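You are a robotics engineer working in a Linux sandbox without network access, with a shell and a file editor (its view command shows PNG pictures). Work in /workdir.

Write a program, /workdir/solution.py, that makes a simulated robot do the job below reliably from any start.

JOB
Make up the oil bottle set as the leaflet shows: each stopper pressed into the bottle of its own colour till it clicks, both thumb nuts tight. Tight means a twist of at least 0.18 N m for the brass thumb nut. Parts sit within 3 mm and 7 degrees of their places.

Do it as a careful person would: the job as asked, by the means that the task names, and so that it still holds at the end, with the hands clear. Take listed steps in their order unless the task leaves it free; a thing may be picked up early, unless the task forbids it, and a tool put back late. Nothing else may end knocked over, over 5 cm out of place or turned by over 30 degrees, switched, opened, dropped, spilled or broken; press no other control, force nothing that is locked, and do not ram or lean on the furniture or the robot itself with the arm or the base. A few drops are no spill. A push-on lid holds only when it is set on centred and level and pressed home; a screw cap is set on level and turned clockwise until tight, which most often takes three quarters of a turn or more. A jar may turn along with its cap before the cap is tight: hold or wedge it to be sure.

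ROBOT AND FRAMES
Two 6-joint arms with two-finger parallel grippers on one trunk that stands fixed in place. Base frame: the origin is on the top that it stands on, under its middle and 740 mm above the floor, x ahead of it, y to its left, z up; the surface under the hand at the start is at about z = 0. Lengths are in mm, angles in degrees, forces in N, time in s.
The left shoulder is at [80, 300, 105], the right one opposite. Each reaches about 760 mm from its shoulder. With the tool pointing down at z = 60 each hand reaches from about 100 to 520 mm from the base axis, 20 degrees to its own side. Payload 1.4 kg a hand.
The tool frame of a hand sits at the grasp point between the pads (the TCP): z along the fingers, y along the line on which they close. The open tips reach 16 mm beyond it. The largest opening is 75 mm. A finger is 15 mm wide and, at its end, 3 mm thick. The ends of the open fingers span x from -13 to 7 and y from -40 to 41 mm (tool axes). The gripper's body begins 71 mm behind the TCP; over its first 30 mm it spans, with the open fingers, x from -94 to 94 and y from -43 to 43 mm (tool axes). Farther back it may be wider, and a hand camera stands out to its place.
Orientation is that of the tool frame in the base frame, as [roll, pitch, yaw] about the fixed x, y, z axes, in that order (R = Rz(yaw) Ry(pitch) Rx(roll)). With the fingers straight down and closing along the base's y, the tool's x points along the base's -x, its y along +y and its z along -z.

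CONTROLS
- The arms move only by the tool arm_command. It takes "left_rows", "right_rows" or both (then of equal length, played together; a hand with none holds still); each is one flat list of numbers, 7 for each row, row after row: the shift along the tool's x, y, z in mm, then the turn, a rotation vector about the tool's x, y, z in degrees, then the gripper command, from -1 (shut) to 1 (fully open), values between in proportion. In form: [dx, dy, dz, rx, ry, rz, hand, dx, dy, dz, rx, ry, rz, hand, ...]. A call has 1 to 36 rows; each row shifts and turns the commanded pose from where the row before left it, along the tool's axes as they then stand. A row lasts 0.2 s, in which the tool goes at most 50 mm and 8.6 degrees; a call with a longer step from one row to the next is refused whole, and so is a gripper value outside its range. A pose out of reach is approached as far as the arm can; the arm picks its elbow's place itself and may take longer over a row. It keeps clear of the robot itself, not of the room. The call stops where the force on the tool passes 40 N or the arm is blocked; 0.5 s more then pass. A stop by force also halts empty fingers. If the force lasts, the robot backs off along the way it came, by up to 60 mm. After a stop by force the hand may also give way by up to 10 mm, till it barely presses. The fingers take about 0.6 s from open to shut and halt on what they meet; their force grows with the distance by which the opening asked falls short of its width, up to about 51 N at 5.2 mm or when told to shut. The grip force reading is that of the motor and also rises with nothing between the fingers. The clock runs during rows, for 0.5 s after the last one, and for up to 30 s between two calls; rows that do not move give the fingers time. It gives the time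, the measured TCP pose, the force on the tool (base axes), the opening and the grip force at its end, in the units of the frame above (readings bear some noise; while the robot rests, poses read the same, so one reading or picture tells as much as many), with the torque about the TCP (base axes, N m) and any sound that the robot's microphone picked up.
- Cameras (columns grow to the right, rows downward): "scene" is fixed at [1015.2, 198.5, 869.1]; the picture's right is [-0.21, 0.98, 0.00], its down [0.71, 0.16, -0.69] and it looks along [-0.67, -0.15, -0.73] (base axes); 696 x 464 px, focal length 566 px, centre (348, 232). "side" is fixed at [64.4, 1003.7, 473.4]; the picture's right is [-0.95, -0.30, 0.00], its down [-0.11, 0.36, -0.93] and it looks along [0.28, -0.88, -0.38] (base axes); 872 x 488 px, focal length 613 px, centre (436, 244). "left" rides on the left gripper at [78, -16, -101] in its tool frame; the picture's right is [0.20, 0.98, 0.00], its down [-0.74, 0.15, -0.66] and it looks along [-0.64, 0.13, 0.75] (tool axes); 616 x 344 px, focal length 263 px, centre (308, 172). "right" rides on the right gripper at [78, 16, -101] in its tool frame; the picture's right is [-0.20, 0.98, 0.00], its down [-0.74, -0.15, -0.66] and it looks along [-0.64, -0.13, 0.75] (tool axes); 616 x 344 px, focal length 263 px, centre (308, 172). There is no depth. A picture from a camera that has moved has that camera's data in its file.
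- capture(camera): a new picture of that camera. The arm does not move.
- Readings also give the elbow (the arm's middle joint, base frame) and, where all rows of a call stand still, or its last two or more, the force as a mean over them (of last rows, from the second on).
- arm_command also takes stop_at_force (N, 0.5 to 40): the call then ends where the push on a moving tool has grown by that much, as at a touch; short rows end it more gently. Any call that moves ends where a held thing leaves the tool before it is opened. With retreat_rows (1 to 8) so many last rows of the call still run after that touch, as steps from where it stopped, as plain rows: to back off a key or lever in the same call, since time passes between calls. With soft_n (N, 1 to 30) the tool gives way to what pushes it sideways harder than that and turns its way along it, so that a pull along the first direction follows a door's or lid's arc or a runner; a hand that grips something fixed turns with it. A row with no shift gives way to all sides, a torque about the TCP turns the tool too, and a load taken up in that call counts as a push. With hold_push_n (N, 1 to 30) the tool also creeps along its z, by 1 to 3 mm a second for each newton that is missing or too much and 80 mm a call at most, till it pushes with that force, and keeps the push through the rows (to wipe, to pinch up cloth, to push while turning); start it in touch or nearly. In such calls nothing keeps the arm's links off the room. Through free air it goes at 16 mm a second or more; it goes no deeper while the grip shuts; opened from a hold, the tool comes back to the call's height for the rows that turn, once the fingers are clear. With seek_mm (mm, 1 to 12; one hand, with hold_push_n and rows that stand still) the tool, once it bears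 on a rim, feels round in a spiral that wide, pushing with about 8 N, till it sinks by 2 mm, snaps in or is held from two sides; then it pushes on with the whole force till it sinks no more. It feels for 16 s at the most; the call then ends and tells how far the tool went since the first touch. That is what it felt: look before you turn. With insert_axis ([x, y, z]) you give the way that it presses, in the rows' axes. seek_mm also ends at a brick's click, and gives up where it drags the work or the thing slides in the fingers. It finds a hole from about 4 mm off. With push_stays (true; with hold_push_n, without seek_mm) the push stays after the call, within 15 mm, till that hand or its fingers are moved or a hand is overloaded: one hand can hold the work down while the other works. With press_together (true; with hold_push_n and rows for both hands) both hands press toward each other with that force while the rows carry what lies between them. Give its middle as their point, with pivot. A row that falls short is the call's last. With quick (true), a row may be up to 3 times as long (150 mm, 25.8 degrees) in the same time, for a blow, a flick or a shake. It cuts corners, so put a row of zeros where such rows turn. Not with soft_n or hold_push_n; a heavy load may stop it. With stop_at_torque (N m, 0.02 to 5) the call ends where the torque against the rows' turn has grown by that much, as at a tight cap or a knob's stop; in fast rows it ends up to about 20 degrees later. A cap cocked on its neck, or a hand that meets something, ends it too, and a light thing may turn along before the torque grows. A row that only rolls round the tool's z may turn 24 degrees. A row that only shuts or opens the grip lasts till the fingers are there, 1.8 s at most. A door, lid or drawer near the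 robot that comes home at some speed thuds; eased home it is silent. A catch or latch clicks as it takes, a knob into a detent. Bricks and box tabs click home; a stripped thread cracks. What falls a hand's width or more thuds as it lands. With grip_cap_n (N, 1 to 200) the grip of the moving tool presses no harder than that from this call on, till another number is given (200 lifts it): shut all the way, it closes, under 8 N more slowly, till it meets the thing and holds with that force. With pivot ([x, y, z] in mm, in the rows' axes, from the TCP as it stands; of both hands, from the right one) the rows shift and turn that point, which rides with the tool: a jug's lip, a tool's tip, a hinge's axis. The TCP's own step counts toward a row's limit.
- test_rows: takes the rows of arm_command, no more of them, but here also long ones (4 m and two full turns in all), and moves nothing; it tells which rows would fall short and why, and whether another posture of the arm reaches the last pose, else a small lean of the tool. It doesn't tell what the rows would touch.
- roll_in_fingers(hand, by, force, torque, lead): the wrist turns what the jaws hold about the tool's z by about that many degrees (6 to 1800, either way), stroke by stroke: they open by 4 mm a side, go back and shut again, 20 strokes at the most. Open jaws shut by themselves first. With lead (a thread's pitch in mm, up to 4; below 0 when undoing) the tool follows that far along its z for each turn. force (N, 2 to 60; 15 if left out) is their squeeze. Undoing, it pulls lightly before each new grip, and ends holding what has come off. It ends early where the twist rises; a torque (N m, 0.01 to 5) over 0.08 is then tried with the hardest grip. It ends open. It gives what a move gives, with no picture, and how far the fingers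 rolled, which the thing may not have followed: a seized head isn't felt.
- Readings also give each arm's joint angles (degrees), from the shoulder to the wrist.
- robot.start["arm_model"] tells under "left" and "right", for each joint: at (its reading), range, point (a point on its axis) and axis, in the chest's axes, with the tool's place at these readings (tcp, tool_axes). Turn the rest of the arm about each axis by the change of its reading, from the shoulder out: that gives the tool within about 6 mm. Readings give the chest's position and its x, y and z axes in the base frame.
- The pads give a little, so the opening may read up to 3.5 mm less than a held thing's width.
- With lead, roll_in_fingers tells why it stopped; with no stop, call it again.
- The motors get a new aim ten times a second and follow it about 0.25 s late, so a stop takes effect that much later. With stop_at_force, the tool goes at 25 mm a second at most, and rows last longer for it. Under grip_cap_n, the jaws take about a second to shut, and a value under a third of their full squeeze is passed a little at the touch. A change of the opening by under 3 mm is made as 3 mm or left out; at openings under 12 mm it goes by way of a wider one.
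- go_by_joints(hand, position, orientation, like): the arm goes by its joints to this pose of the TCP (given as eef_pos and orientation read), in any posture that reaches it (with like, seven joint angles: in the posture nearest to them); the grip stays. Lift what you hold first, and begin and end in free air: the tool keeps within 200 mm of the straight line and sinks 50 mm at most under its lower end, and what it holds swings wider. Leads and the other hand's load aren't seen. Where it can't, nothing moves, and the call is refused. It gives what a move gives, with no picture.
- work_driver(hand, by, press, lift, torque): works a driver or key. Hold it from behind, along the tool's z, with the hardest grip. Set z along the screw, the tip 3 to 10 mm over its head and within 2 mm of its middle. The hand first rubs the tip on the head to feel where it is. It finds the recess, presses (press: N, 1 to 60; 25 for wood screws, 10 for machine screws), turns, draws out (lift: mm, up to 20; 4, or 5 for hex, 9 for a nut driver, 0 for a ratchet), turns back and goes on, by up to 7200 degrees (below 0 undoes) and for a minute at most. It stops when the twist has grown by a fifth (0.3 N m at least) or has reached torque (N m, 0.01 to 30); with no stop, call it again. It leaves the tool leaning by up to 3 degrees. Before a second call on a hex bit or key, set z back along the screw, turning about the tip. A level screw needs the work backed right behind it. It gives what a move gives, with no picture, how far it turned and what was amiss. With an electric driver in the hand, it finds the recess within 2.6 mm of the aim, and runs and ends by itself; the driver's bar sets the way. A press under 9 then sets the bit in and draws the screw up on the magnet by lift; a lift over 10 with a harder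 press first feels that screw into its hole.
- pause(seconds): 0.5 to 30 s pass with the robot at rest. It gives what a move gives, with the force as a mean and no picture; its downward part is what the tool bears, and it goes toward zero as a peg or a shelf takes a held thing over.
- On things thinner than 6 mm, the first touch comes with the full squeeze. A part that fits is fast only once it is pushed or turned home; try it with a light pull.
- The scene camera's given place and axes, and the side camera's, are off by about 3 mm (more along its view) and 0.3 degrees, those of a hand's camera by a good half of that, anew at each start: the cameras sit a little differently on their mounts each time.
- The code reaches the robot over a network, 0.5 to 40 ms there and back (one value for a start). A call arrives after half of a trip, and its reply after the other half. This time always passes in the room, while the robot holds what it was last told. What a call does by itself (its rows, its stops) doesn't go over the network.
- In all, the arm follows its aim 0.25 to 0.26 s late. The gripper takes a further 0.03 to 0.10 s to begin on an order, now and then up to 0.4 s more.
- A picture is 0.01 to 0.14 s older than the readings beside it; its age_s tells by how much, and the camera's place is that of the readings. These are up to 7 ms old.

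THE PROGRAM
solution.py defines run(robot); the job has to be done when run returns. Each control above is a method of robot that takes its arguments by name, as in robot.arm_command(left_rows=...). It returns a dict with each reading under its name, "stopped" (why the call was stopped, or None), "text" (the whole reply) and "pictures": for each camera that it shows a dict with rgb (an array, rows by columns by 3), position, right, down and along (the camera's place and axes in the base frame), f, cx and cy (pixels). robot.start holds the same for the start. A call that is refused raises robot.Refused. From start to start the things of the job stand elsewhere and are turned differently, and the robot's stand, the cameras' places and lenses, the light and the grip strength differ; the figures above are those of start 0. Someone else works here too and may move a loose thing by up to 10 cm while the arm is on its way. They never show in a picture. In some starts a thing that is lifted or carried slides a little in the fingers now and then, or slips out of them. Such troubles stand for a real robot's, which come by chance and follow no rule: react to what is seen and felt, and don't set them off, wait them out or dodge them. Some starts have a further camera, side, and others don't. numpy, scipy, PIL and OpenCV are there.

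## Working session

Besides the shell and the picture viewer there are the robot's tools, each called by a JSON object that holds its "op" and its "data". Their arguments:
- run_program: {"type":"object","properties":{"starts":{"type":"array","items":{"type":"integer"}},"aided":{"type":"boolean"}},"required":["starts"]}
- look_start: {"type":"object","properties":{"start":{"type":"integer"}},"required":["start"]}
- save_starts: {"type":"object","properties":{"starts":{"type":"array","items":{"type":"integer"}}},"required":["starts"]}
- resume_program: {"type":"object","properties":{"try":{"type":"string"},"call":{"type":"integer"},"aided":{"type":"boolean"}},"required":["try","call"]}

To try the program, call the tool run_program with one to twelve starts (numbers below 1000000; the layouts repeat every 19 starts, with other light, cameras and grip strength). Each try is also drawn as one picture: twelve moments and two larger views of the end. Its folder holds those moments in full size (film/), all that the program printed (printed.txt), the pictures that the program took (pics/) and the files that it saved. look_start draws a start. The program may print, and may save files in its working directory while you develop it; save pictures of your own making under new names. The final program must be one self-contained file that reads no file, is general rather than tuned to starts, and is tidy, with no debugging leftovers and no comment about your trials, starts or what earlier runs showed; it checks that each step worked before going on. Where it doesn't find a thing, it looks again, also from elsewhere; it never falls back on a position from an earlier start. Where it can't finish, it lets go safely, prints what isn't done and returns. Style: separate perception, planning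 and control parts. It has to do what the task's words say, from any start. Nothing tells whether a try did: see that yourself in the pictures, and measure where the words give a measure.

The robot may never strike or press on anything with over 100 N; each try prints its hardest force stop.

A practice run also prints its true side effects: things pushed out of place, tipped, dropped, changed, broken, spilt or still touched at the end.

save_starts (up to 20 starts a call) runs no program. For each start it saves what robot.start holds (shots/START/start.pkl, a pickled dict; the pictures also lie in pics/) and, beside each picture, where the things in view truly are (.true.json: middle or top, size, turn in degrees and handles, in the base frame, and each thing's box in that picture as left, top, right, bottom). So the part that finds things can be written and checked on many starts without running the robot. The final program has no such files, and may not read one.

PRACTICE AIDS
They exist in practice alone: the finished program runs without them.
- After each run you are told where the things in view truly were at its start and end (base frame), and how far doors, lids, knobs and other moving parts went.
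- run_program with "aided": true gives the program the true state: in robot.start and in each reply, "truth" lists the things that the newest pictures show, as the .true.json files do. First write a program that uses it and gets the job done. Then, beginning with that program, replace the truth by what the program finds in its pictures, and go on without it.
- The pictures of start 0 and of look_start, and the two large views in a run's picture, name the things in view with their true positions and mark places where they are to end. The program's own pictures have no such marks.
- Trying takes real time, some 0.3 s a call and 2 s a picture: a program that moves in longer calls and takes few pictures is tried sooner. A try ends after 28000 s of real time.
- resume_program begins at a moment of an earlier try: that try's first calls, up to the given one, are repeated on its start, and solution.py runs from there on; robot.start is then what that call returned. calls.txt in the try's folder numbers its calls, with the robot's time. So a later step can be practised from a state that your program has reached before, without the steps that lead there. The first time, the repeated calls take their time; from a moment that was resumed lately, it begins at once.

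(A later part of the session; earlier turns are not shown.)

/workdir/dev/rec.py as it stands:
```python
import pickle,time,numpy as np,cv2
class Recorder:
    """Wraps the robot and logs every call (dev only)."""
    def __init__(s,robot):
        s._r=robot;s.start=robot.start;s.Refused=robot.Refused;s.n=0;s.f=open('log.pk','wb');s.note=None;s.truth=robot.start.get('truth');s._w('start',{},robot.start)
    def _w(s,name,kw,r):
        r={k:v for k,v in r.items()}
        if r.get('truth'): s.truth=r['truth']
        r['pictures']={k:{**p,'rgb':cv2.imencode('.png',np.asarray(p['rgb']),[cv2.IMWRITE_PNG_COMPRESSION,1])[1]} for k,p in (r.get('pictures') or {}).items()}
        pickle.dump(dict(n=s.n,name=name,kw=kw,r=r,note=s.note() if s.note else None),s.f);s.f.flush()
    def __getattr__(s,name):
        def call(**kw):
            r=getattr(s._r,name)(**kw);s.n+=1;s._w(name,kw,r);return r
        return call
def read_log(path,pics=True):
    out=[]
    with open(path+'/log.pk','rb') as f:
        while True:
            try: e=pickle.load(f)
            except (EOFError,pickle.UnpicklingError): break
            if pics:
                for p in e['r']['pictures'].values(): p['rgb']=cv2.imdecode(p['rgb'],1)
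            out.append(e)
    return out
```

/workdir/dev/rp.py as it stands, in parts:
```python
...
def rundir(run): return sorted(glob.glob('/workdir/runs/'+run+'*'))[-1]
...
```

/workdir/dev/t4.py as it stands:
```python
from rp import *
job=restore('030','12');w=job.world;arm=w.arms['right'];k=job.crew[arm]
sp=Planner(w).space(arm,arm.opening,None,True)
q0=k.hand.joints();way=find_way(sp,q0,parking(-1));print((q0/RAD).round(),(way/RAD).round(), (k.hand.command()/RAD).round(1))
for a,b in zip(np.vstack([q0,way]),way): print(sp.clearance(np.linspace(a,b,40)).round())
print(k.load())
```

```bash
cd /workdir; grep -v search runs/048_start1018/say.txt | sed -n '/fasten nut/,$p' | awk '/twist/{printf "%s:%s ", $5,$7; next}{print "\n" $0}' | cut -c1-900 | grep -v "^$" | grep -v -E "miss|gate|down|gripped"; echo; for r in runs/048_start10{05,10} runs/049_start10{19,20,22,23,24}; do echo == $r; grep -E "twist|fasten|stroke" $r/say.txt | awk '/twist/{printf "%s ", $7; next}/stroke/{printf "| "; next}{print "\n" $0}' | sed 's/\(| \)\{3,\}/.../' | cut -c1-700; echo; done
```

```text
1344 #760 p347 == fasten nut right 9.5 115.0
1358 #770 p351   off [-0.0 -0.0 0.2] sunk 0.0
1374 #776 p352   stroke 0.3 [-82.2 0.1 202.6] [-0.2 -0.4 184.8]
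1391 #782 p353   stroke 0.6 [-82.2 0.1 202.3] [-0.2 -0.3 184.8]
1410 #788 p354   stroke 1.0 [-82.2 0.0 202.0] [-0.2 -0.3 184.9]
1429 #795 p355   stroke 1.3 [-82.2 0.1 201.7] [-0.2 -0.3 184.9]
1446 #802 p356   stroke 1.6 [-82.3 0.1 201.3] [-0.2 -0.3 184.9]
1463 #808 p357   stroke 1.9 [-82.3 0.1 201.0] [-0.2 -0.3 184.9]
1480 #814 p358   stroke 2.2 [-82.3 0.1 200.7] [-0.1 -0.2 184.9]
1500 #821 p359   stroke 2.6 [-82.3 0.1 200.4] [-0.1 -0.2 184.9]
1519 #828 p360   stroke 2.9 [-82.3 0.1 200.1] [-0.1 -0.2 184.9]
1538 #835 p361   stroke 3.2 [-82.3 0.1 199.8] [-0.1 -0.2 184.9]
1557 #842 p362   stroke 3.5 [-82.3 0.1 199.5] [-0.1 -0.2 184.9]
1577 #849 p363   stroke 3.8 [-82.4 0.1 199.2] [-0.1 -0.2 184.9]
1597 #856 p364   stroke 4.2 [-82.4 0.1 198.9] [-0.0 -0.2 184.9]
1616 #863 p365   stroke 4.5 [-82.4 0.1 198.6] [-0.0 -0.1 184.9]
1634 #870 p366   stroke 4.8 [-82.4 0.1 198.3] [0.0 -0.1 184.9]
1651 #876 p367   stroke 5.1 [-82.4 0.1 198.0] [0.0 -0.1 184.9]
1667 #882 p368   stroke 5.4 [-82.4 0.1 197.7] [0.1 -0.1 184.9]
1685 #888 p369   stroke 5.8 [-82.4 0.1 197.4] [0.1 -0.1 184.9]
1702 #894 p370   stroke 6.1 [-82.4 0.1 197.0] [0.1 -0.0 184.9]
1714 #900 p371   stroke 6.2 [-82.4 0.1 197.0] [0.1 -0.0 184.9]
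3.0:0.11 6.0:0.03 9.0:-0.03 12.0:-0.02 15.0:0.05 18.0:0.01 21.0:-0.01 24.0:0.14 25.5:0.11 28.5:0.07 31.5:0.19 33.0:0.19 34.5:0.22 36.0:0.25 37.5:0.19 39.0:0.23 40.5:0.18 42.0:0.25 43.5:0.18 45.0:0.23 46.5:0.27 48.0:0.32 49.5:0.30 51.0:0.31 52.5:0.31 54.0:0.30 55.5:0.30 57.0:0.32 58.5:0.37 60.0:0.39 
1878 #938 p372 == nut left 4.6 to caddy [82.0 0.0 203.0] hold [-22.9 -17.5 -103.1 1.1 4.1 17.8]
1883 #945 p375   off [0.4 -0.2 0.5] sunk 0.0
1934 #979 p393 == fasten nut left 9.5 115.0
1946 #992 p399   off [-0.3 0.6 0.3] sunk 0.0
1963 #998 p400   stroke 0.3 [82.2 -0.3 202.7] [0.0 -0.1 184.9]
1981 #1004 p401   stroke 0.6 [82.3 -0.3 202.3] [0.0 -0.1 184.9]
1997 #1011 p402   stroke 1.0 [82.3 -0.3 202.0] [0.0 -0.1 184.9]
2015 #1017 p403   stroke 1.3 [82.3 -0.3 201.7] [0.0 -0.1 184.9]
2034 #1023 p404   stroke 1.6 [82.3 -0.3 201.4] [0.0 -0.1 184.9]
2055 #1029 p405   stroke 1.9 [82.3 -0.3 201.0] [0.0 -0.1 184.9]
2075 #1035 p406   stroke 2.2 [82.4 -0.3 200.7] [0.1 -0.2 184.9]
2096 #1041 p407   stroke 2.6 [82.3 -0.3 200.4] [0.1 -0.2 184.9]
2113 #1047 p408   stroke 2.9 [82.4 -0.3 200.0] [0.1 -0.2 184.9]
2132 #1053 p409   stroke 3.2 [82.4 -0.3 199.7] [0.1 -0.2 184.9]
2149 #1059 p410   stroke 3.5 [82.4 -0.3 199.4] [0.1 -0.2 184.9]
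2167 #1065 p411   stroke 3.8 [82.4 -0.3 199.1] [0.1 -0.2 184.9]
2186 #1071 p412   stroke 4.2 [82.4 -0.3 198.8] [0.1 -0.2 184.9]
2206 #1077 p413   stroke 4.5 [82.4 -0.3 198.5] [0.1 -0.2 184.9]
2224 #1083 p414   stroke 4.8 [82.4 -0.3 198.2] [0.1 -0.2 184.9]
2245 #1089 p415   stroke 5.1 [82.4 -0.3 197.9] [0.1 -0.2 184.9]
2264 #1095 p416   stroke 5.4 [82.4 -0.3 197.6] [0.1 -0.2 184.9]
2286 #1101 p417   stroke 5.8 [82.4 -0.3 197.3] [0.1 -0.2 184.9]
2306 #1107 p418   stroke 6.1 [82.4 -0.3 196.9] [0.1 -0.3 184.9]
2321 #1113 p419   stroke 6.2 [82.4 -0.3 196.9] [0.2 -0.3 184.9]
3.0:0.12 6.0:0.20 7.5:0.17 9.0:0.10 12.0:0.09 15.0:0.02 18.0:0.05 21.0:0.03 24.0:-0.01 27.0:-0.05 30.0:0.00 33.0:0.15 34.5:0.06 37.5:0.17 39.0:0.22 40.5:0.24 42.0:0.23 43.5:0.25 45.0:0.32 46.5:0.30 48.0:0.31 49.5:0.26 51.0:0.28 52.5:0.34 54.0:0.25 55.5:0.28 57.0:0.25 58.5:0.30 60.0:0.27 61.5:0.31 63.0:0.25 64.5:0.26 66.0:0.27 67.5:0.32 69.0:0.31 70.5:0.17 72.0:0.11 75.0:0.13 76.5:0.11 79.5:0.12 82.5:0.07 85.5:0.09 88.5:0.13 90.0:0.10 93.0:0.07 96.0:0.16 97.5:0.17 99.0:0.04 102.0:0.07 105.0:0.08 108.0:0.05 111.0:0.06 114.0:0.02 
2704 #1173 p422 SETBACK the nut isn't where it was
2722 #1187 p428 == fasten nut right 15.7 65.0
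2736 #1201 p436   off [0.4 0.4 -0.6] sunk 0.0
3.0:0.21 4.5:0.19 6.0:0.23 7.5:0.19 9.0:0.19 10.5:0.10 13.5:-0.02 16.5:-0.06 19.5:0.00 22.5:-0.05 25.5:0.20 27.0:0.30 28.5:0.38 30.0:0.51 
2848 #1240 p445 END

== runs/048_start1005

1338 #772 p357 == fasten nut right 11.6 90.0
...0.11 0.16 0.14 0.14 0.18 0.20 0.21 0.26 0.14 0.16 0.15 0.19 0.24 0.11 0.13 0.06 0.13 0.12 0.06 0.09 0.07 0.08 0.09 0.13 0.13 0.14 0.09 0.07 0.14 0.07 0.12 0.14 0.11 0.06 0.12 0.39 0.43 0.44 
1976 #1020 p406 == fasten nut right 9.1 119.99999999999999
...0.04 0.15 0.01 0.06 0.03 -0.01 0.00 0.00 -0.04 0.19 0.26 0.21 0.22 0.17 0.21 0.26 0.19 0.23 0.34 0.30 0.29 0.26 0.31 0.26 0.31 0.33 0.36 0.33 

== runs/048_start1010

1433 #817 p364 == fasten nut left 8.7 125.00000000000001
...0.11 0.12 0.20 0.14 0.15 0.18 0.20 0.18 0.20 0.20 0.25 0.24 0.31 0.26 0.33 0.30 0.34 0.31 0.35 
1950 #1032 p415 == fasten nut right 10.1 105.0
...-0.06 -0.04 0.14 0.04 -0.04 0.04 0.10 0.00 0.02 0.04 0.02 -0.02 0.09 0.07 -0.02 0.12 0.06 0.10 0.15 0.10 0.17 0.15 0.16 0.07 0.14 0.14 0.12 0.13 0.09 0.11 0.07 0.11 0.19 0.11 0.12 0.09 0.09 0.17 0.10 | -0.05 -0.09 0.05 0.23 0.33 0.53 0.58 

== runs/049_start1019

1528 #806 p366 == fasten nut left 8.9 125.00000000000001
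...0.12 0.09 0.12 0.17 0.17 0.21 0.21 0.17 0.22 0.27 0.23 0.18 0.12 0.21 0.16 0.10 0.08 0.12 0.03 0.00 0.00 -0.02 0.01 0.00 -0.01 -0.02 0.15 0.07 0.02 0.13 0.07 -0.01 -0.03 0.06 0.01 0.09 0.06 0.04 0.12 0.11 0.14 0.08 0.09 0.09 0.07 0.07 0.13 0.11 0.09 | 0.23 0.43 0.35 0.29 
2125 #1040 p416 == fasten nut left 10.2 105.0
...0.11 0.11 0.12 0.17 0.14 0.25 0.26 0.24 0.24 0.30 0.32 0.28 0.35 0.29 0.30 0.35 0.35 0.36 

== runs/049_start1020

1245 #703 p322 == fasten nut right 8.7 125.00000000000001
...0.11 0.12 0.07 0.14 0.17 0.17 0.16 0.24 0.25 0.20 0.20 0.16 0.18 0.17 0.21 0.18 0.22 0.17 0.10 0.11 0.12 0.10 0.10 0.06 0.04 0.10 0.05 0.11 0.09 0.11 0.10 0.12 0.12 0.08 0.05 0.08 0.06 0.08 0.07 0.05 0.04 0.12 0.00 0.01 -0.03 0.07 -0.06 0.18 0.05 | 0.21 0.31 0.29 0.26 0.28 0.25 0.12 0.18 0.19 0.16 0.00 -0.02 -0.03 -0.02 0.01 0.17 0.07 0.23 0.15 0.17 0.20 0.20 0.20 0.17 0.19 0.21 0.24 0.18 0.24 0.18 0.21 0.20 0.15 0.15 0.24 0.23 0.22 0.23 0.23 0.27 0.21 0.16 0.21 0.29 0.21 0.23 0.25 0.24 0.23 0.22 0.20 0.25 0.25 0.24 0.18 0.27 0.22 0.12 0.26 0.24 0.15 0.16 0.17 0.24 0.17 0.21 0.11 0.18 0.16 0.22 0.26 0.15 | 0.29 0.23 0.24 0.14 0.24 0.23 0.21 0.10 0.01 -0.04 0.16 0.03 -0.04 0.03 0.22 0.23 0
2329 #1073 p412 == fasten nut right 9.6 115.0
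...0.09 0.03 0.11 0.03 0.09 0.05 0.06 0.06 0.04 0.07 0.02 0.02 0.10 0.05 0.05 0.05 0.07 0.05 0.05 0.11 0.06 0.14 0.14 0.02 0.09 0.06 0.06 0.10 0.05 0.04 0.00 0.06 0.05 0.12 0.15 0.10 0.01 0.07 -0.01 | 0.14 0.22 0.23 0.23 0.15 0.12 0.14 0.16 0.09 0.16 0.11 0.15 0.18 0.12 0.15 0.17 0.18 0.16 0.16 0.23 0.17 0.17 0.02 0.03 0.06 0.00 -0.01 0.02 0.19 0.17 0.13 0.16 0.13 0.14 0.17 0.17 0.20 0.19 0.15 0.13 0.19 0.19 0.16 0.18 0.19 0.16 0.14 0.22 0.20 0.21 0.08 0.21 0.19 0.13 0.18 0.13 0.23 0.24 0.24 0.16 0.16 0.22 0.11 | 0.15 0.14 0.03 0.05 -0.09 -0.04 -0.03 0.30 0.41 0.55 0.73 

== runs/049_start1022

1339 #763 p352 == fasten nut right 9.0 119.99999999999999
...-0.01 0.15 0.12 0.17 0.10 0.17 0.12 0.21 0.13 0.21 0.23 0.27 0.27 0.32 0.30 0.30 0.33 0.42 
1812 #956 p397 == fasten nut right 10.7 100.0
...-0.10 -0.06 0.17 0.22 0.18 0.05 0.17 0.16 0.20 0.17 0.24 0.12 0.23 0.18 0.30 0.23 0.31 0.33 0.32 0.39 

== runs/049_start1023

1423 #812 p365 == fasten nut right 11.1 95.0
...-0.02 -0.05 0.04 0.12 0.06 0.11 0.17 0.13 0.18 0.19 0.18 0.25 0.17 0.24 0.25 0.28 0.22 0.28 0.25 0.28 0.30 0.32 0.32 0.32 0.41 
1951 #1035 p411 == fasten nut right 9.0 119.99999999999999
...0.08 0.03 -0.04 -0.03 -0.03 0.06 -0.02 0.16 0.11 0.18 0.16 0.21 0.19 0.20 0.25 0.28 0.26 0.25 0.24 0.25 0.24 0.27 0.28 0.33 0.38 0.41 

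== runs/049_start1024

1334 #758 p348 == fasten nut left 9.3 119.99999999999999
...0.08 -0.02 0.00 -0.12 -0.03 0.09 0.12 0.13 0.18 0.17 0.16 0.22 0.22 0.25 0.25 0.25 0.29 0.14 0.22 0.34 0.28 0.27 0.30 0.34 0.31 0.34 0.37 
1846 #958 p389 == fasten nut right 9.4 115.0
...0.00 0.00 0.02 0.03 -0.03 0.02 0.05 -0.01 -0.02 0.02 -0.01 0.00 0.01 0.02 0.08 0.11 0.01 0.02 0.11 0.06 0.22 0.31 0.34 0.30 0.42 
```

```bash
cd /workdir; r=runs/049_start1020; grep -E "twist|fasten|stroke" $r/say.txt | awk '/twist/{printf "%s ", $7; next}/stroke/{printf "| "; next}{print "\n" $0}' | sed 's/\(| \)\{3,\}/.../' | sed 's/|/\n|/g'; cat > /tmp/t23.py <<'E'
import sys; sys.path.insert(0,'/workdir/dev')
from rp import *
L=read_log(rundir(sys.argv[1]),False);h=sys.argv[2]
for e in L[1:]:
    if e['name']=='arm_command' and int(sys.argv[3])<=e['n']<=int(sys.argv[4]) and e['n']%int(sys.argv[5])==0:
        r=e['r'];print(e['n'],r[h+'_opening'],r[h+'_grip_force'],r[h+'_wrist_torque'],r[h+'_force'],r[h+'_eef_pos'],r[h+'_orientation'])
E
grep -n "twist" $r/say.txt | sed -n '1p;50p;127p' | cut -c1-80; python /tmp/t23.py 049_start1020 right 835 1060 4 | cut -c1-150
```

```text
1245 #703 p322 == fasten nut right 8.7 125.00000000000001
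...0.11 0.12 0.07 0.14 0.17 0.17 0.16 0.24 0.25 0.20 0.20 0.16 0.18 0.17 0.21 0.18 0.22 0.17 0.10 0.11 0.12 0.10 0.10 0.06 0.04 0.10 0.05 0.11 0.09 0.11 0.10 0.12 0.12 0.08 0.05 0.08 0.06 0.08 0.07 0.05 0.04 0.12 0.00 0.01 -0.03 0.07 -0.06 0.18 0.05 
| 0.21 0.31 0.29 0.26 0.28 0.25 0.12 0.18 0.19 0.16 0.00 -0.02 -0.03 -0.02 0.01 0.17 0.07 0.23 0.15 0.17 0.20 0.20 0.20 0.17 0.19 0.21 0.24 0.18 0.24 0.18 0.21 0.20 0.15 0.15 0.24 0.23 0.22 0.23 0.23 0.27 0.21 0.16 0.21 0.29 0.21 0.23 0.25 0.24 0.23 0.22 0.20 0.25 0.25 0.24 0.18 0.27 0.22 0.12 0.26 0.24 0.15 0.16 0.17 0.24 0.17 0.21 0.11 0.18 0.16 0.22 0.26 0.15 
| 0.29 0.23 0.24 0.14 0.24 0.23 0.21 0.10 0.01 -0.04 0.16 0.03 -0.04 0.03 0.22 0.23 0.27 0.22 0.27 0.31 0.26 0.27 0.30 0.22 0.27 0.27 0.32 0.63 
2329 #1073 p412 == fasten nut right 9.6 115.0
...0.09 0.03 0.11 0.03 0.09 0.05 0.06 0.06 0.04 0.07 0.02 0.02 0.10 0.05 0.05 0.05 0.07 0.05 0.05 0.11 0.06 0.14 0.14 0.02 0.09 0.06 0.06 0.10 0.05 0.04 0.00 0.06 0.05 0.12 0.15 0.10 0.01 0.07 -0.01 
| 0.14 0.22 0.23 0.23 0.15 0.12 0.14 0.16 0.09 0.16 0.11 0.15 0.18 0.12 0.15 0.17 0.18 0.16 0.16 0.23 0.17 0.17 0.02 0.03 0.06 0.00 -0.01 0.02 0.19 0.17 0.13 0.16 0.13 0.14 0.17 0.17 0.20 0.19 0.15 0.13 0.19 0.19 0.16 0.18 0.19 0.16 0.14 0.22 0.20 0.21 0.08 0.21 0.19 0.13 0.18 0.13 0.23 0.24 0.24 0.16 0.16 0.22 0.11 
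| 0.15 0.14 0.03 0.05 -0.09 -0.04 -0.03 0.30 0.41 0.55 0.73 207:1587 #868 p386    twist 3.0 T 0.11 [1.3 0.3 8.5] 
257:1809 #924 p389    twist 3.0 T 0.21 [-0.3 -0.4 5.7] 
335:2177 #1008 p392    twist 10.5 T 0.23 [0.9 -0.6 7.6] 
836 25.2 12.1 [-0.09, 0.07, 0.04] [0.1, -1.4, 0.3] [323.5, -66.9, 211.3] [177.8, 42.4, 152.6]
844 23.9 8.7 [-0.03, 0.06, 0.03] [1.5, 1.4, 1.7] [322.9, -66.5, 211.4] [177.5, 42.3, 152.5]
852 24.7 12.6 [0.01, -0.05, 0.08] [0.4, -0.4, -0.7] [323.9, -66.9, 212.0] [177.6, 42.4, 152.1]
860 25.5 10.4 [0.07, 0.0, 0.09] [0.2, -0.4, 0.6] [323.6, -67.9, 211.6] [177.1, 42.7, 171.0]
868 24.2 53.8 [-0.03, -0.1, 0.11] [1.3, 0.3, 8.5] [329.2, -76.4, 214.9] [177.0, 47.0, -85.3]
872 24.2 53.3 [0.02, -0.11, 0.17] [1.2, -0.3, 7.6] [327.8, -76.5, 214.2] [176.9, 46.8, -94.8]
876 24.4 52.8 [0.06, -0.06, 0.25] [0.5, 0.1, 6.3] [326.9, -75.9, 213.6] [177.3, 46.7, -100.2]
880 24.7 53.2 [0.03, -0.08, 0.18] [-0.5, -1.0, 6.1] [326.6, -75.4, 213.1] [177.0, 46.4, -106.4]
884 24.7 52.9 [0.06, 0.01, 0.22] [0.9, -0.4, 6.7] [326.2, -74.7, 212.5] [176.6, 46.3, -112.6]
888 24.7 52.4 [0.05, -0.07, 0.12] [-0.2, -0.3, 6.1] [325.5, -73.9, 212.1] [176.2, 45.5, -122.2]
892 24.7 53.3 [0.12, -0.15, 0.04] [-0.5, 0.0, 4.9] [324.9, -73.1, 211.2] [176.1, 45.0, -134.7]
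896 24.7 53.4 [0.02, -0.03, 0.09] [0.5, 1.0, 5.4] [324.0, -71.5, 211.0] [176.3, 44.5, -146.3]
900 24.7 52.5 [0.06, -0.12, 0.12] [-0.2, -1.4, 6.2] [323.5, -70.1, 210.4] [176.5, 43.9, -158.3]
904 24.7 52.5 [-0.17, -0.06, 0.06] [1.6, 1.2, 6.8] [323.5, -69.0, 210.2] [176.7, 43.5, -170.2]
908 24.7 52.5 [-0.02, -0.01, 0.04] [1.0, 0.3, 7.0] [323.5, -67.9, 209.3] [177.3, 42.8, 177.8]
912 23.9 53.1 [0.0, 0.01, -0.03] [1.5, -0.9, 5.8] [324.6, -67.4, 208.5] [177.5, 42.9, 164.8]
916 23.4 52.3 [-0.01, -0.03, 0.05] [0.5, -0.3, 6.6] [325.6, -67.7, 208.4] [178.5, 42.3, 154.9]
924 24.4 52.7 [0.03, -0.07, 0.21] [-0.3, -0.4, 5.7] [329.3, -76.2, 214.5] [177.9, 47.1, -84.3]
928 24.7 53.0 [-0.01, 0.09, 0.28] [0.6, -0.1, 6.2] [328.1, -74.8, 214.4] [177.5, 47.2, -90.2]
932 24.7 52.9 [0.05, 0.02, 0.19] [0.9, 0.1, 5.6] [327.9, -75.7, 213.3] [176.7, 47.0, -98.3]
936 24.2 52.8 [0.08, -0.19, -0.03] [0.8, 0.5, 7.2] [326.9, -74.2, 212.6] [176.2, 46.3, -107.4]
940 23.4 53.5 [0.11, -0.12, 0.07] [2.3, 1.0, 6.2] [326.6, -72.6, 211.9] [175.8, 46.0, -118.0]
944 23.4 53.2 [0.2, -0.1, 0.2] [0.8, -0.2, 5.4] [325.7, -72.0, 211.7] [175.9, 45.9, -125.2]
948 23.4 53.5 [0.26, -0.14, 0.19] [0.2, 0.5, 4.2] [326.0, -72.2, 211.4] [176.0, 45.4, -131.0]
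952 23.4 52.7 [0.03, -0.08, 0.24] [2.4, -0.1, 7.6] [325.4, -71.1, 211.1] [176.2, 45.2, -136.5]
956 23.4 52.6 [0.06, 0.0, 0.15] [-0.2, -0.2, 6.1] [325.5, -71.4, 210.7] [176.3, 44.7, -142.9]
960 23.4 53.6 [-0.04, -0.04, 0.22] [1.3, 0.0, 5.0] [324.8, -70.5, 210.5] [176.4, 44.6, -148.5]
964 23.4 53.2 [0.18, -0.19, 0.21] [1.1, -1.5, 4.0] [324.7, -69.9, 210.3] [176.5, 44.3, -154.8]
968 23.4 53.3 [-0.16, 0.08, 0.21] [2.6, 0.4, 6.3] [324.6, -69.4, 210.0] [176.8, 44.2, -160.7]
972 23.4 53.0 [0.04, -0.03, 0.23] [1.6, -0.8, 6.6] [324.5, -68.9, 209.8] [176.9, 43.7, -166.7]
976 23.4 52.7 [-0.01, -0.04, 0.25] [1.9, -0.8, 5.6] [324.3, -68.5, 209.6] [177.0, 43.5, -172.7]
980 23.4 53.5 [-0.04, 0.0, 0.22] [1.5, -0.1, 5.3] [324.3, -68.2, 209.4] [177.2, 43.3, -178.6]
984 23.4 52.8 [-0.16, 0.1, 0.15] [1.5, 0.6, 7.3] [324.4, -67.9, 209.1] [177.6, 42.8, 173.5]
988 23.4 53.1 [-0.15, 0.08, 0.17] [1.5, -0.1, 6.5] [324.3, -67.6, 208.8] [178.1, 42.6, 167.7]
992 23.4 53.2 [-0.14, 0.09, 0.16] [1.1, -1.4, 5.1] [324.1, -67.6, 208.5] [178.7, 42.5, 160.6]
996 23.4 53.1 [-0.07, 0.2, 0.17] [1.5, -0.3, 0.4] [325.1, -68.0, 209.8] [178.7, 42.7, 155.6]
1004 24.7 53.5 [0.02, -0.07, 0.23] [1.0, -0.8, 7.3] [328.6, -76.2, 214.8] [177.0, 47.0, -86.7]
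1008 24.7 53.3 [0.05, 0.07, 0.23] [0.9, -0.6, 7.6] [327.8, -75.5, 214.2] [176.6, 46.9, -92.7]
1012 24.4 52.8 [-0.01, -0.08, -0.04] [-0.3, 1.3, 7.2] [327.5, -74.9, 213.4] [176.3, 46.6, -101.8]
1016 23.4 53.2 [0.05, -0.29, 0.03] [-0.2, 1.0, 5.2] [326.7, -73.0, 212.3] [176.1, 46.4, -111.6]
1020 23.4 53.2 [0.0, -0.11, 0.22] [2.2, 0.3, 7.6] [326.0, -71.9, 212.0] [176.3, 46.2, -118.1]
1024 23.4 52.6 [-0.03, -0.07, 0.27] [1.6, 0.7, 4.4] [326.4, -72.2, 211.5] [176.3, 45.9, -124.3]
1028 23.4 52.7 [-0.2, -0.01, 0.27] [1.9, 0.8, 6.8] [325.5, -71.2, 211.3] [176.3, 45.6, -129.8]
1032 33.3 0.1 [0.02, 0.0, 0.01] [0.4, -0.8, -0.6] [326.3, -69.6, 213.6] [176.5, 46.1, -132.6]
1040 39.0 0.0 [0.01, 0.0, 0.06] [-1.1, -0.3, -0.2] [484.8, -32.9, 37.8] [177.2, 23.8, 177.7]
1044 39.0 0.0 [0.01, 0.01, -0.02] [-0.3, -0.1, -0.1] [485.6, -33.9, 17.5] [176.9, 24.0, 177.7]
1048 24.7 53.1 [0.01, 0.02, -0.03] [0.5, 0.9, -0.2] [270.0, -150.8, 226.8] [155.2, 14.4, -163.2]
1052 24.7 52.9 [0.01, 0.01, 0.02] [-0.4, 0.4, -0.4] [320.4, -232.8, 249.0] [176.7, 25.5, -153.7]
```

```bash
cd /workdir; cat /tmp/t4.py; for r in 047_start1012 047_start1014 047_start1015; do echo == $r; python /tmp/t4.py $r 2>&1 | cut -c1-1200 | head -60; done
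```

```text
import sys; sys.path.insert(0,'/workdir/dev')
from rp import *
import re
for run in sys.argv[1:]:
    d=rundir(run);L=read_log(d,False);lines=open(d+'/say.txt').read().split('\n')
    st=[int(l.split()[1][1:]) for l in lines if 'fasten nut' in l]
    Ts={int(l.split()[1][1:]):l for l in lines if 'twist' in l or 'T3' in l}
    for a in st:
        ends=[n for n in Ts if n>a and all(not a<b<n for b in st)]
        if not ends: continue
        seq=[];ref=None
        for e in L:
            if a<=e['n']<=max(ends) and e['name']=='capture' and e['r'].get('truth'):
                tr_=e['r']['truth'];c=[t for t in tr_ if 'caddy' in t['name']];n=[t for t in tr_ if 'nut' in t['name'] and t['centre'][2]>190]
                if not c or not n: continue
                if ref is None: ref=max(n,key=lambda t:t['centre'][2])['centre']
                n=min(n,key=lambda t:np.linalg.norm(np.subtract(t['centre'],ref)))
                if np.linalg.norm(np.subtract(n['centre'],ref))<50: seq.append((e['n'],n['yaw']-c[0]['yaw'],n['centre'][2]))
        y=np.array([s[1] for s in seq]);dy=(np.diff(y)+330)%360-330;cum=-np.r_[0,np.cumsum(dy)]
        first=min(i for i,s in enumerate(seq) if s[0]>=min(ends))
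        print(run,a,'z0',seq[0][2],'rundown',sorted(set(cum[:first].round()))[-5:],'first',cum[first],'end',cum[-1],'yaw0',y[0]%360,'yawend',y[-1]%360)
        if seq[0][2]>208:
            out=[];last=None
            for (n,_,_),c in zip(seq,cum):
                if n in Ts:
                    T=re.findall(r'T3? ((?:-?\d\.\d\d ?)+)',Ts[n])[0].split()
                    if last is None or c>last: out.append('%d:%s'%(c-2160,'/'.join(x[-2:] if x[0]!='-' else '-' for x in T[-2:])))
                    last=c
            print('   ',' '.join(out))
== 047_start1012
047_start1012 702 z0 211.0 rundown [np.float64(1815.0), np.float64(1930.0), np.float64(2040.0), np.float64(2154.0), np.float64(2169.0)] first 2169.0 end 2197.0 yaw0 352.0 yawend 315.0
    9:09 10:03 12:11 14:18 15:21 16:14 18:23 19:21 20:25 22:23 23:21 25:25 26:32 27:24 29:31 30:28 31:31 32:28 34:35 36:33 37:32
047_start1012 947 z0 211.0 rundown [np.float64(1739.0), np.float64(1864.0), np.float64(1988.0), np.float64(2107.0), np.float64(2166.0)] first 2167.0 end 2198.0 yaw0 235.0 yawend 197.0
    7:16 8:15 9:07 11:12 13:09 16:17 17:15 18:19 20:19 21:23 22:21 24:19 25:21 26:25 27:25 29:24 30:26 31:24 32:30 34:35 36:31 37:29 38:40
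== 047_start1014
047_start1014 714 z0 211.0 rundown [np.float64(1809.0), np.float64(1919.0), np.float64(2034.0), np.float64(2144.0), np.float64(2160.0)] first 2163.0 end 2204.0 yaw0 157.0 yawend 113.0
    3:09 6:12 9:11 12:12 15:18 16:16 17:23 19:23 21:19 22:23 23:20 25:25 26:25 27:26 28:29 29:30 30:30 31:33 32:32 33:31 34:32 35:26 36:28 37:11 40:11 42:23 43:42 44:48
047_start1014 976 z0 211.0 rundown [np.float64(1799.0), np.float64(1910.0), np.float64(2025.0), np.float64(2135.0), np.float64(2156.0)] first 2159.0 end 2267.0 yaw0 48.0 yawend 301.0
    -1:- 1:14 3:- 6:04 9:04 12:02 15:03 17:13 18:12 19:13 20:29 21:26 22:25 23:25 25:30 26:28 27:28 28:37 30:16 33:10 36:09 39:04 43:14 44:20 46:13 48:17 50:10 52:12 55:15 56:19 58:14 60:13 61:15 63:02 65:19 67:15 69:09 72:05 75:15 77:04 79:08 82:05 85:16 87:11 90:13 91:13 93:10 96:13 98:08 100:12 104:09 107:07
== 047_start1015
047_start1015 829 z0 211.0 rundown [np.float64(1793.0), np.float64(1913.0), np.float64(2034.0), np.float64(2153.0), np.float64(2170.0)] first 2170.0 end 2191.0 yaw0 256.0 yawend 225.0
    10:15 12:01 15:16 16:24 17:25 18:27 20:21 21:24 22:26 23:28 25:30 26:25 27:31 29:39 30:28 31:35
047_start1015 1046 z0 211.0 rundown [np.float64(1813.0), np.float64(1928.0), np.float64(2038.0), np.float64(2153.0), np.float64(2168.0)] first 2170.0 end 2190.0 yaw0 246.0 yawend 216.0
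    10:02 12:09 12:12 13:07 16:11 18:20 19:23 20:22 21:27 22:20 24:26 25:29 26:33 27:29 28:35 29:34 30:22
```

{"op": "run_program", "data": {"starts": [1021,1025,1026,1027,1028,1029,1030]}}

```text
start 1021: the program ran to its end; ended at 2322 s after 1174 calls; force stops 0; side effects: none; picture: runs/050_start1021/film.png
truly, at the start (base frame, mm): oak caddy middle [311.0, -96.0, 105.0], turned -87.0 degrees; pale divider middle [243.0, 133.0, 34.0], turned -101.0 degrees; dark divider middle [290.0, 123.0, 34.0], turned -101.0 degrees; oak handle middle [423.0, 165.0, 29.0], turned -90.0 degrees; green oil bottle middle [128.0, -110.0, 64.0], turned 73.0 degrees; cork drip collar middle [315.0, -282.0, 6.0], turned -142.0 degrees; black oil bottle middle [224.0, -281.0, 64.0], turned -5.0 degrees; cork drip collar middle [399.0, -249.0, 6.0], turned -78.0 degrees; white oil bottle middle [282.0, -397.0, 64.0], turned -168.0 degrees; cork drip collar middle [145.0, -222.0, 6.0], turned 146.0 degrees; blue oil bottle middle [430.0, -351.0, 64.0], turned 68.0 degrees; cork drip collar middle [194.0, -578.0, 6.0], turned -62.0 degrees; brass thumb nut middle [194.0, -101.0, 8.0], turned 1.0 degrees; brass thumb nut middle [444.0, -75.0, 8.0], turned 38.0 degrees; green stopper middle [493.0, 13.0, 14.0], turned -30.0 degrees; black stopper middle [153.0, 267.0, 14.0], turned -24.0 degrees
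truly, at the end (base frame, mm): oak caddy middle [308.0, -92.0, 105.0], turned -92.0 degrees; dark divider middle [308.0, -92.0, 38.0], turned 178.0 degrees; oak handle middle [309.0, -91.0, 191.0], turned -92.0 degrees; green oil bottle middle [340.0, -62.0, 74.0], turned -2.0 degrees; cork drip collar middle [279.0, -120.0, 107.0], turned -40.0 degrees; black oil bottle middle [338.0, -122.0, 74.0], turned -1.0 degrees; cork drip collar middle [339.0, -64.0, 106.0], turned -94.0 degrees; white oil bottle middle [280.0, -60.0, 74.0], turned -92.0 degrees; cork drip collar middle [279.0, -61.0, 106.0], turned -20.0 degrees; blue oil bottle middle [279.0, -120.0, 74.0], turned -3.0 degrees; cork drip collar middle [339.0, -121.0, 106.0], turned 26.0 degrees; brass thumb nut middle [305.0, -174.0, 205.0], turned 179.0 degrees; brass thumb nut middle [311.0, -10.0, 205.0], turned -13.0 degrees; green stopper middle [340.0, -62.0, 140.0], turned 25.0 degrees; black stopper middle [338.0, -122.0, 140.0], turned 155.0 degrees; white stopper middle [280.0, -60.0, 140.0], turned 161.0 degrees
The set is made up.

start 1025: the program ran to its end; ended at 2234 s after 1121 calls; force stops 0; side effects: none; picture: runs/050_start1025/film.png
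truly, at the start (base frame, mm): oak caddy middle [294.0, 13.0, 105.0], turned -94.0 degrees; pale divider middle [290.0, 247.0, 34.0], turned -99.0 degrees; dark divider middle [337.0, 240.0, 34.0], turned -99.0 degrees; oak handle middle [515.0, 326.0, 29.0], turned -69.0 degrees; green oil bottle middle [469.0, 116.0, 64.0], turned -3.0 degrees; cork drip collar middle [54.0, -85.0, 6.0], turned -48.0 degrees; black oil bottle middle [459.0, 32.0, 64.0], turned -128.0 degrees; cork drip collar middle [441.0, -246.0, 6.0], turned -31.0 degrees; white oil bottle middle [435.0, -146.0, 64.0], turned -28.0 degrees; cork drip collar middle [260.0, -448.0, 6.0], turned -112.0 degrees; blue oil bottle middle [176.0, -343.0, 64.0], turned 172.0 degrees; cork drip collar middle [453.0, -399.0, 6.0], turned 37.0 degrees; brass thumb nut middle [168.0, 416.0, 8.0], turned -146.0 degrees; brass thumb nut middle [264.0, 425.0, 8.0], turned 3.0 degrees; green stopper middle [196.0, 173.0, 13.0], turned 172.0 degrees; black stopper middle [535.0, 56.0, 14.0], turned -149.0 degrees
truly, at the end (base frame, mm): oak caddy middle [292.0, 16.0, 105.0], turned -97.0 degrees; pale divider middle [293.0, 16.0, 38.0], turned -97.0 degrees; dark divider middle [292.0, 16.0, 38.0], turned 173.0 degrees; oak handle middle [292.0, 15.0, 191.0], turned -97.0 degrees; green oil bottle middle [327.0, 41.0, 74.0], turned -9.0 degrees; cork drip collar middle [267.0, 51.0, 106.0], turned 154.0 degrees; black oil bottle middle [319.0, -17.0, 74.0], turned 171.0 degrees; cork drip collar middle [258.0, -11.0, 106.0], turned 36.0 degrees; white oil bottle middle [269.0, 51.0, 74.0], turned -8.0 degrees; cork drip collar middle [320.0, -19.0, 106.0], turned 26.0 degrees; blue oil bottle middle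 [260.0, -10.0, 74.0], turned -100.0 degrees; cork drip collar middle [325.0, 41.0, 106.0], turned 73.0 degrees; brass thumb nut middle [282.0, -66.0, 205.0], turned -35.0 degrees; brass thumb nut middle [302.0, 97.0, 205.0], turned -155.0 degrees; green stopper middle [327.0, 41.0, 140.0], turned 179.0 degrees; black stopper middle [319.0, -17.0, 140.0], turned -78.0 degrees
Setback: that is out of the right arm's reach
The set is made up.

start 1026: the program ran to its end; ended at 2376 s after 1237 calls; force stops 0; side effects: none; picture: runs/050_start1026/film.png
truly, at the start (base frame, mm): oak caddy middle [474.0, -5.0, 105.0], turned -173.0 degrees; pale divider middle [293.0, 317.0, 34.0], turned -105.0 degrees; dark divider middle [340.0, 305.0, 34.0], turned -105.0 degrees; oak handle middle [502.0, 249.0, 29.0], turned -91.0 degrees; green oil bottle middle [240.0, -205.0, 64.0], turned -124.0 degrees; cork drip collar middle [387.0, 126.0, 6.0], turned -111.0 degrees; black oil bottle middle [447.0, -152.0, 64.0], turned -54.0 degrees; cork drip collar middle [159.0, 40.0, 6.0], turned 124.0 degrees; white oil bottle middle [549.0, -287.0, 64.0], turned -80.0 degrees; cork drip collar middle [386.0, -281.0, 6.0], turned -167.0 degrees; blue oil bottle middle [431.0, -367.0, 64.0], turned -115.0 degrees; cork drip collar middle [253.0, 73.0, 6.0], turned -116.0 degrees; brass thumb nut middle [157.0, 183.0, 8.0], turned 25.0 degrees; brass thumb nut middle [275.0, 477.0, 8.0], turned -100.0 degrees; green stopper middle [427.0, 482.0, 14.0], turned -87.0 degrees; black stopper middle [452.0, 338.0, 13.0], turned 179.0 degrees
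truly, at the end (base frame, mm): oak caddy middle [287.0, -74.0, 105.0], turned 167.0 degrees; pale divider middle [287.0, -74.0, 38.0], turned 167.0 degrees; dark divider middle [287.0, -74.0, 38.0], turned 77.0 degrees; oak handle middle [286.0, -75.0, 191.0], turned -12.0 degrees; green oil bottle middle [310.0, -110.0, 74.0], turned -15.0 degrees; cork drip collar middle [323.0, -52.0, 106.0], turned 71.0 degrees; black oil bottle middle [252.0, -96.0, 74.0], turned -101.0 degrees; cork drip collar middle [311.0, -110.0, 107.0], turned 171.0 degrees; white oil bottle middle [323.0, -51.0, 74.0], turned -13.0 degrees; cork drip collar middle [267.0, -36.0, 106.0], turned -120.0 degrees; blue oil bottle middle [266.0, -37.0, 74.0], turned -102.0 degrees; cork drip collar middle [251.0, -96.0, 106.0], turned -114.0 degrees; brass thumb nut middle [366.0, -92.0, 205.0], turned -155.0 degrees; brass thumb nut middle [207.0, -56.0, 205.0], turned 83.0 degrees; green stopper middle [310.0, -110.0, 140.0], turned 102.0 degrees; black stopper middle [252.0, -96.0, 140.0], turned 54.0 degrees
Setback: the green stopper has turned in the fingers
Setback: the blue stopper isn't where it was
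The set is made up.

start 1027: the program ran to its end; ended at 835 s after 527 calls; force stops 0; side effects: none; picture: runs/050_start1027/film.png
truly, at the start (base frame, mm): oak caddy middle [449.0, 47.0, 105.0], turned 180.0 degrees; pale divider middle [290.0, 213.0, 34.0], turned -92.0 degrees; dark divider middle [338.0, 211.0, 34.0], turned -92.0 degrees; oak handle middle [477.0, 329.0, 29.0], turned -90.0 degrees; green oil bottle middle [329.0, -78.0, 64.0], turned 164.0 degrees; cork drip collar middle [333.0, -237.0, 6.0], turned -26.0 degrees; black oil bottle middle [521.0, -149.0, 64.0], turned -83.0 degrees; cork drip collar middle [583.0, -237.0, 6.0], turned 54.0 degrees; white oil bottle middle [256.0, -205.0, 64.0], turned 153.0 degrees; cork drip collar middle [179.0, -417.0, 6.0], turned -61.0 degrees; blue oil bottle middle [281.0, -339.0, 64.0], turned 158.0 degrees; cork drip collar middle [455.0, -387.0, 6.0], turned -37.0 degrees; brass thumb nut middle [252.0, 451.0, 8.0], turned -120.0 degrees; brass thumb nut middle [417.0, 497.0, 8.0], turned -14.0 degrees; green stopper middle [447.0, -100.0, 14.0], turned -51.0 degrees; black stopper middle [317.0, 410.0, 14.0], turned -175.0 degrees
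truly, at the end (base frame, mm): oak caddy middle [209.0, -49.0, 105.0], turned 170.0 degrees; pale divider middle [209.0, -49.0, 38.0], turned -10.0 degrees; dark divider middle [208.0, -49.0, 38.0], turned -100.0 degrees; oak handle middle [477.0, 329.0, 29.0], turned -90.0 degrees; green oil bottle middle [234.0, -83.0, 74.0], turned 167.0 degrees; cork drip collar middle [333.0, -237.0, 6.0], turned -26.0 degrees; black oil bottle middle [175.0, -74.0, 74.0], turned -12.0 degrees; cork drip collar middle [583.0, -237.0, 6.0], turned 54.0 degrees; white oil bottle middle [351.0, -123.0, 25.0], turned 130.0 degrees; cork drip collar middle [179.0, -417.0, 6.0], turned -61.0 degrees; blue oil bottle middle [186.0, -15.0, 74.0], turned 169.0 degrees; cork drip collar middle [455.0, -387.0, 6.0], turned -37.0 degrees; brass thumb nut middle [252.0, 451.0, 8.0], turned -120.0 degrees; brass thumb nut middle [417.0, 497.0, 8.0], turned -14.0 degrees; green stopper middle [447.0, -100.0, 14.0], turned -51.0 degrees; black stopper middle [317.0, 410.0, 14.0], turned -175.0 degrees
Setback: the right arm was stopped in row 13 (right hand): the held thing left the tool; the commanded pose is now the measured one
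Setback: the white bottle doesn't come to rest in its place
Setback: the white bottle doesn't come to rest in its place
Setback: the white bottle doesn't come to rest in its place
Setback: the white bottle doesn't come to rest in its place
Setback: the white bottle doesn't come to rest in its place
Setback: the white bottle doesn't come to rest in its place
Setback: the white bottle doesn't come to rest in its place
Setback: the white bottle doesn't come to rest in its place
Setback: the white bottle doesn't come to rest in its place
Setback: the white bottle doesn't come to rest in its place
Not done: the white bottle isn't in place.
Not done: the collar isn't in place.
Not done: the collar isn't in place.
Not done: the collar isn't in place.
Not done: the collar isn't in place.
Not done: the black stopper isn't in place.
Not done: the green stopper isn't in place.
Not done: the blue stopper isn't in place.
Not done: the white stopper isn't in place.
Not done: the handle isn't in place.
Not done: the nut isn't in place.
Not done: the nut isn't in place.

start 1028: the program ran to its end; ended at 2236 s after 1132 calls; force stops 0; side effects: none; picture: runs/050_start1028/film.png
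truly, at the start (base frame, mm): oak caddy middle [248.0, 31.0, 105.0], turned 39.0 degrees; pale divider middle [296.0, 264.0, 34.0], turned -83.0 degrees; dark divider middle [343.0, 271.0, 34.0], turned -83.0 degrees; oak handle middle [493.0, 302.0, 29.0], turned -87.0 degrees; green oil bottle middle [204.0, -403.0, 64.0], turned 43.0 degrees; cork drip collar middle [414.0, 21.0, 6.0], turned -6.0 degrees; black oil bottle middle [522.0, -309.0, 64.0], turned 13.0 degrees; cork drip collar middle [460.0, -474.0, 6.0], turned -110.0 degrees; white oil bottle middle [519.0, -159.0, 64.0], turned 132.0 degrees; cork drip collar middle [324.0, -186.0, 6.0], turned 84.0 degrees; blue oil bottle middle [416.0, -143.0, 64.0], turned 30.0 degrees; cork drip collar middle [81.0, -64.0, 6.0], turned -173.0 degrees; brass thumb nut middle [231.0, 275.0, 8.0], turned 94.0 degrees; brass thumb nut middle [190.0, 215.0, 8.0], turned -27.0 degrees; green stopper middle [507.0, 85.0, 13.0], turned 156.0 degrees; black stopper middle [437.0, 119.0, 14.0], turned -123.0 degrees
truly, at the end (base frame, mm): oak caddy middle [220.0, 18.0, 105.0], turned 119.0 degrees; pale divider middle [220.0, 18.0, 38.0], turned -61.0 degrees; dark divider middle [220.0, 18.0, 38.0], turned -151.0 degrees; oak handle middle [219.0, 18.0, 191.0], turned -61.0 degrees; green oil bottle middle [207.0, -23.0, 74.0], turned 28.0 degrees; cork drip collar middle [178.0, 29.0, 106.0], turned -66.0 degrees; black oil bottle middle [179.0, 29.0, 74.0], turned 120.0 degrees; cork drip collar middle [209.0, -23.0, 107.0], turned 54.0 degrees; white oil bottle middle [261.0, 7.0, 74.0], turned 120.0 degrees; cork drip collar middle [233.0, 60.0, 106.0], turned 92.0 degrees; blue oil bottle middle [232.0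, 59.0, 74.0], turned 30.0 degrees; cork drip collar middle [261.0, 8.0, 106.0], turned 37.0 degrees; brass thumb nut middle [260.0, -54.0, 205.0], turned 86.0 degrees; brass thumb nut middle [179.0, 89.0, 205.0], turned -159.0 degrees; white stopper middle [261.0, 7.0, 140.0], turned 36.0 degrees; blue stopper middle [232.0, 59.0, 140.0], turned 67.0 degrees
Setback: the collar isn't where it was
The set is made up.

start 1029: the program ran to its end; ended at 2317 s after 1162 calls; force stops 0; side effects: none; picture: runs/050_start1029/film.png
truly, at the start (base frame, mm): oak caddy middle [216.0, -40.0, 105.0], turned -86.0 degrees; pale divider middle [286.0, 256.0, 34.0], turned -80.0 degrees; dark divider middle [334.0, 265.0, 34.0], turned -80.0 degrees; oak handle middle [498.0, 301.0, 29.0], turned -86.0 degrees; green oil bottle middle [332.0, 36.0, 64.0], turned 91.0 degrees; cork drip collar middle [581.0, -230.0, 6.0], turned -161.0 degrees; black oil bottle middle [414.0, -205.0, 64.0], turned 58.0 degrees; cork drip collar middle [361.0, 125.0, 6.0], turned 14.0 degrees; white oil bottle middle [480.0, 126.0, 64.0], turned 159.0 degrees; cork drip collar middle [340.0, -315.0, 6.0], turned 164.0 degrees; blue oil bottle middle [439.0, -344.0, 64.0], turned -67.0 degrees; cork drip collar middle [336.0, -431.0, 6.0], turned -165.0 degrees; brass thumb nut middle [403.0, -7.0, 8.0], turned 43.0 degrees; brass thumb nut middle [173.0, 350.0, 8.0], turned 164.0 degrees; green stopper middle [593.0, 32.0, 12.0], turned 14.0 degrees; black stopper middle [105.0, 161.0, 14.0], turned -19.0 degrees
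truly, at the end (base frame, mm): oak caddy middle [207.0, -41.0, 105.0], turned -53.0 degrees; pale divider middle [207.0, -41.0, 38.0], turned -53.0 degrees; dark divider middle [207.0, -41.0, 38.0], turned -143.0 degrees; oak handle middle [207.0, -40.0, 191.0], turned -53.0 degrees; green oil bottle middle [212.0, 0.0, 74.0], turned 37.0 degrees; cork drip collar middle [165.0, -37.0, 106.0], turned -93.0 degrees; black oil bottle middle [249.0, -46.0, 74.0], turned 127.0 degrees; cork drip collar middle [213.0, -1.0, 107.0], turned -175.0 degrees; white oil bottle middle [166.0, -35.0, 74.0], turned 129.0 degrees; cork drip collar middle [201.0, -82.0, 107.0], turned -70.0 degrees; blue oil bottle middle [201.0, -83.0, 74.0], turned -146.0 degrees; cork drip collar middle [249.0, -46.0, 106.0], turned -38.0 degrees; brass thumb nut middle [158.0, 25.0, 205.0], turned -27.0 degrees; brass thumb nut middle [256.0, -107.0, 205.0], turned 177.0 degrees; green stopper middle [212.0, 0.0, 140.0], turned 58.0 degrees; black stopper middle [249.0, -46.0, 140.0], turned 64.0 degrees
The set is made up.

start 1030: the program ran to its end; ended at 2408 s after 1181 calls; force stops 0; side effects: none; picture: runs/050_start1030/film.png
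truly, at the start (base frame, mm): oak caddy middle [320.0, 42.0, 105.0], turned 2.0 degrees; pale divider middle [231.0, 315.0, 34.0], turned -90.0 degrees; dark divider middle [279.0, 315.0, 34.0], turned -90.0 degrees; oak handle middle [437.0, 343.0, 29.0], turned -93.0 degrees; green oil bottle middle [131.0, 131.0, 64.0], turned 2.0 degrees; cork drip collar middle [558.0, -93.0, 6.0], turned -20.0 degrees; black oil bottle middle [235.0, -381.0, 64.0], turned -9.0 degrees; cork drip collar middle [43.0, -162.0, 6.0], turned -132.0 degrees; white oil bottle middle [498.0, -293.0, 64.0], turned -111.0 degrees; cork drip collar middle [361.0, -294.0, 6.0], turned 175.0 degrees; blue oil bottle middle [487.0, 18.0, 64.0], turned -61.0 degrees; cork drip collar middle [261.0, -111.0, 6.0], turned -177.0 degrees; brass thumb nut middle [206.0, 198.0, 8.0], turned -56.0 degrees; brass thumb nut middle [263.0, 519.0, 8.0], turned 14.0 degrees; green stopper middle [456.0, 202.0, 14.0], turned 171.0 degrees; black stopper middle [518.0, 393.0, 14.0], turned 3.0 degrees
truly, at the end (base frame, mm): oak caddy middle [279.0, 47.0, 105.0], turned -95.0 degrees; pale divider middle [279.0, 47.0, 38.0], turned -95.0 degrees; dark divider middle [279.0, 46.0, 38.0], turned 175.0 degrees; oak handle middle [280.0, 47.0, 191.0], turned 85.0 degrees; green oil bottle middle [312.0, 71.0, 74.0], turned -4.0 degrees; cork drip collar middle [249.0, 18.0, 106.0], turned 19.0 degrees; black oil bottle middle [308.0, 15.0, 74.0], turned 83.0 degrees; cork drip collar middle [254.0, 78.0, 106.0], turned -18.0 degrees; white oil bottle middle [253.0, 78.0, 74.0], turned 174.0 degrees; cork drip collar middle [308.0, 15.0, 107.0], turned 168.0 degrees; blue oil bottle middle [249.0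, 18.0, 74.0], turned -95.0 degrees; cork drip collar middle [312.0, 69.0, 106.0], turned -122.0 degrees; brass thumb nut middle [272.0, -35.0, 205.0], turned 145.0 degrees; brass thumb nut middle [286.0, 129.0, 205.0], turned 127.0 degrees; green stopper middle [312.0, 71.0, 140.0], turned -172.0 degrees; black stopper middle [308.0, 15.0, 140.0], turned 131.0 degrees
Setback: the caddy doesn't come to rest in its place
The set is made up.
```

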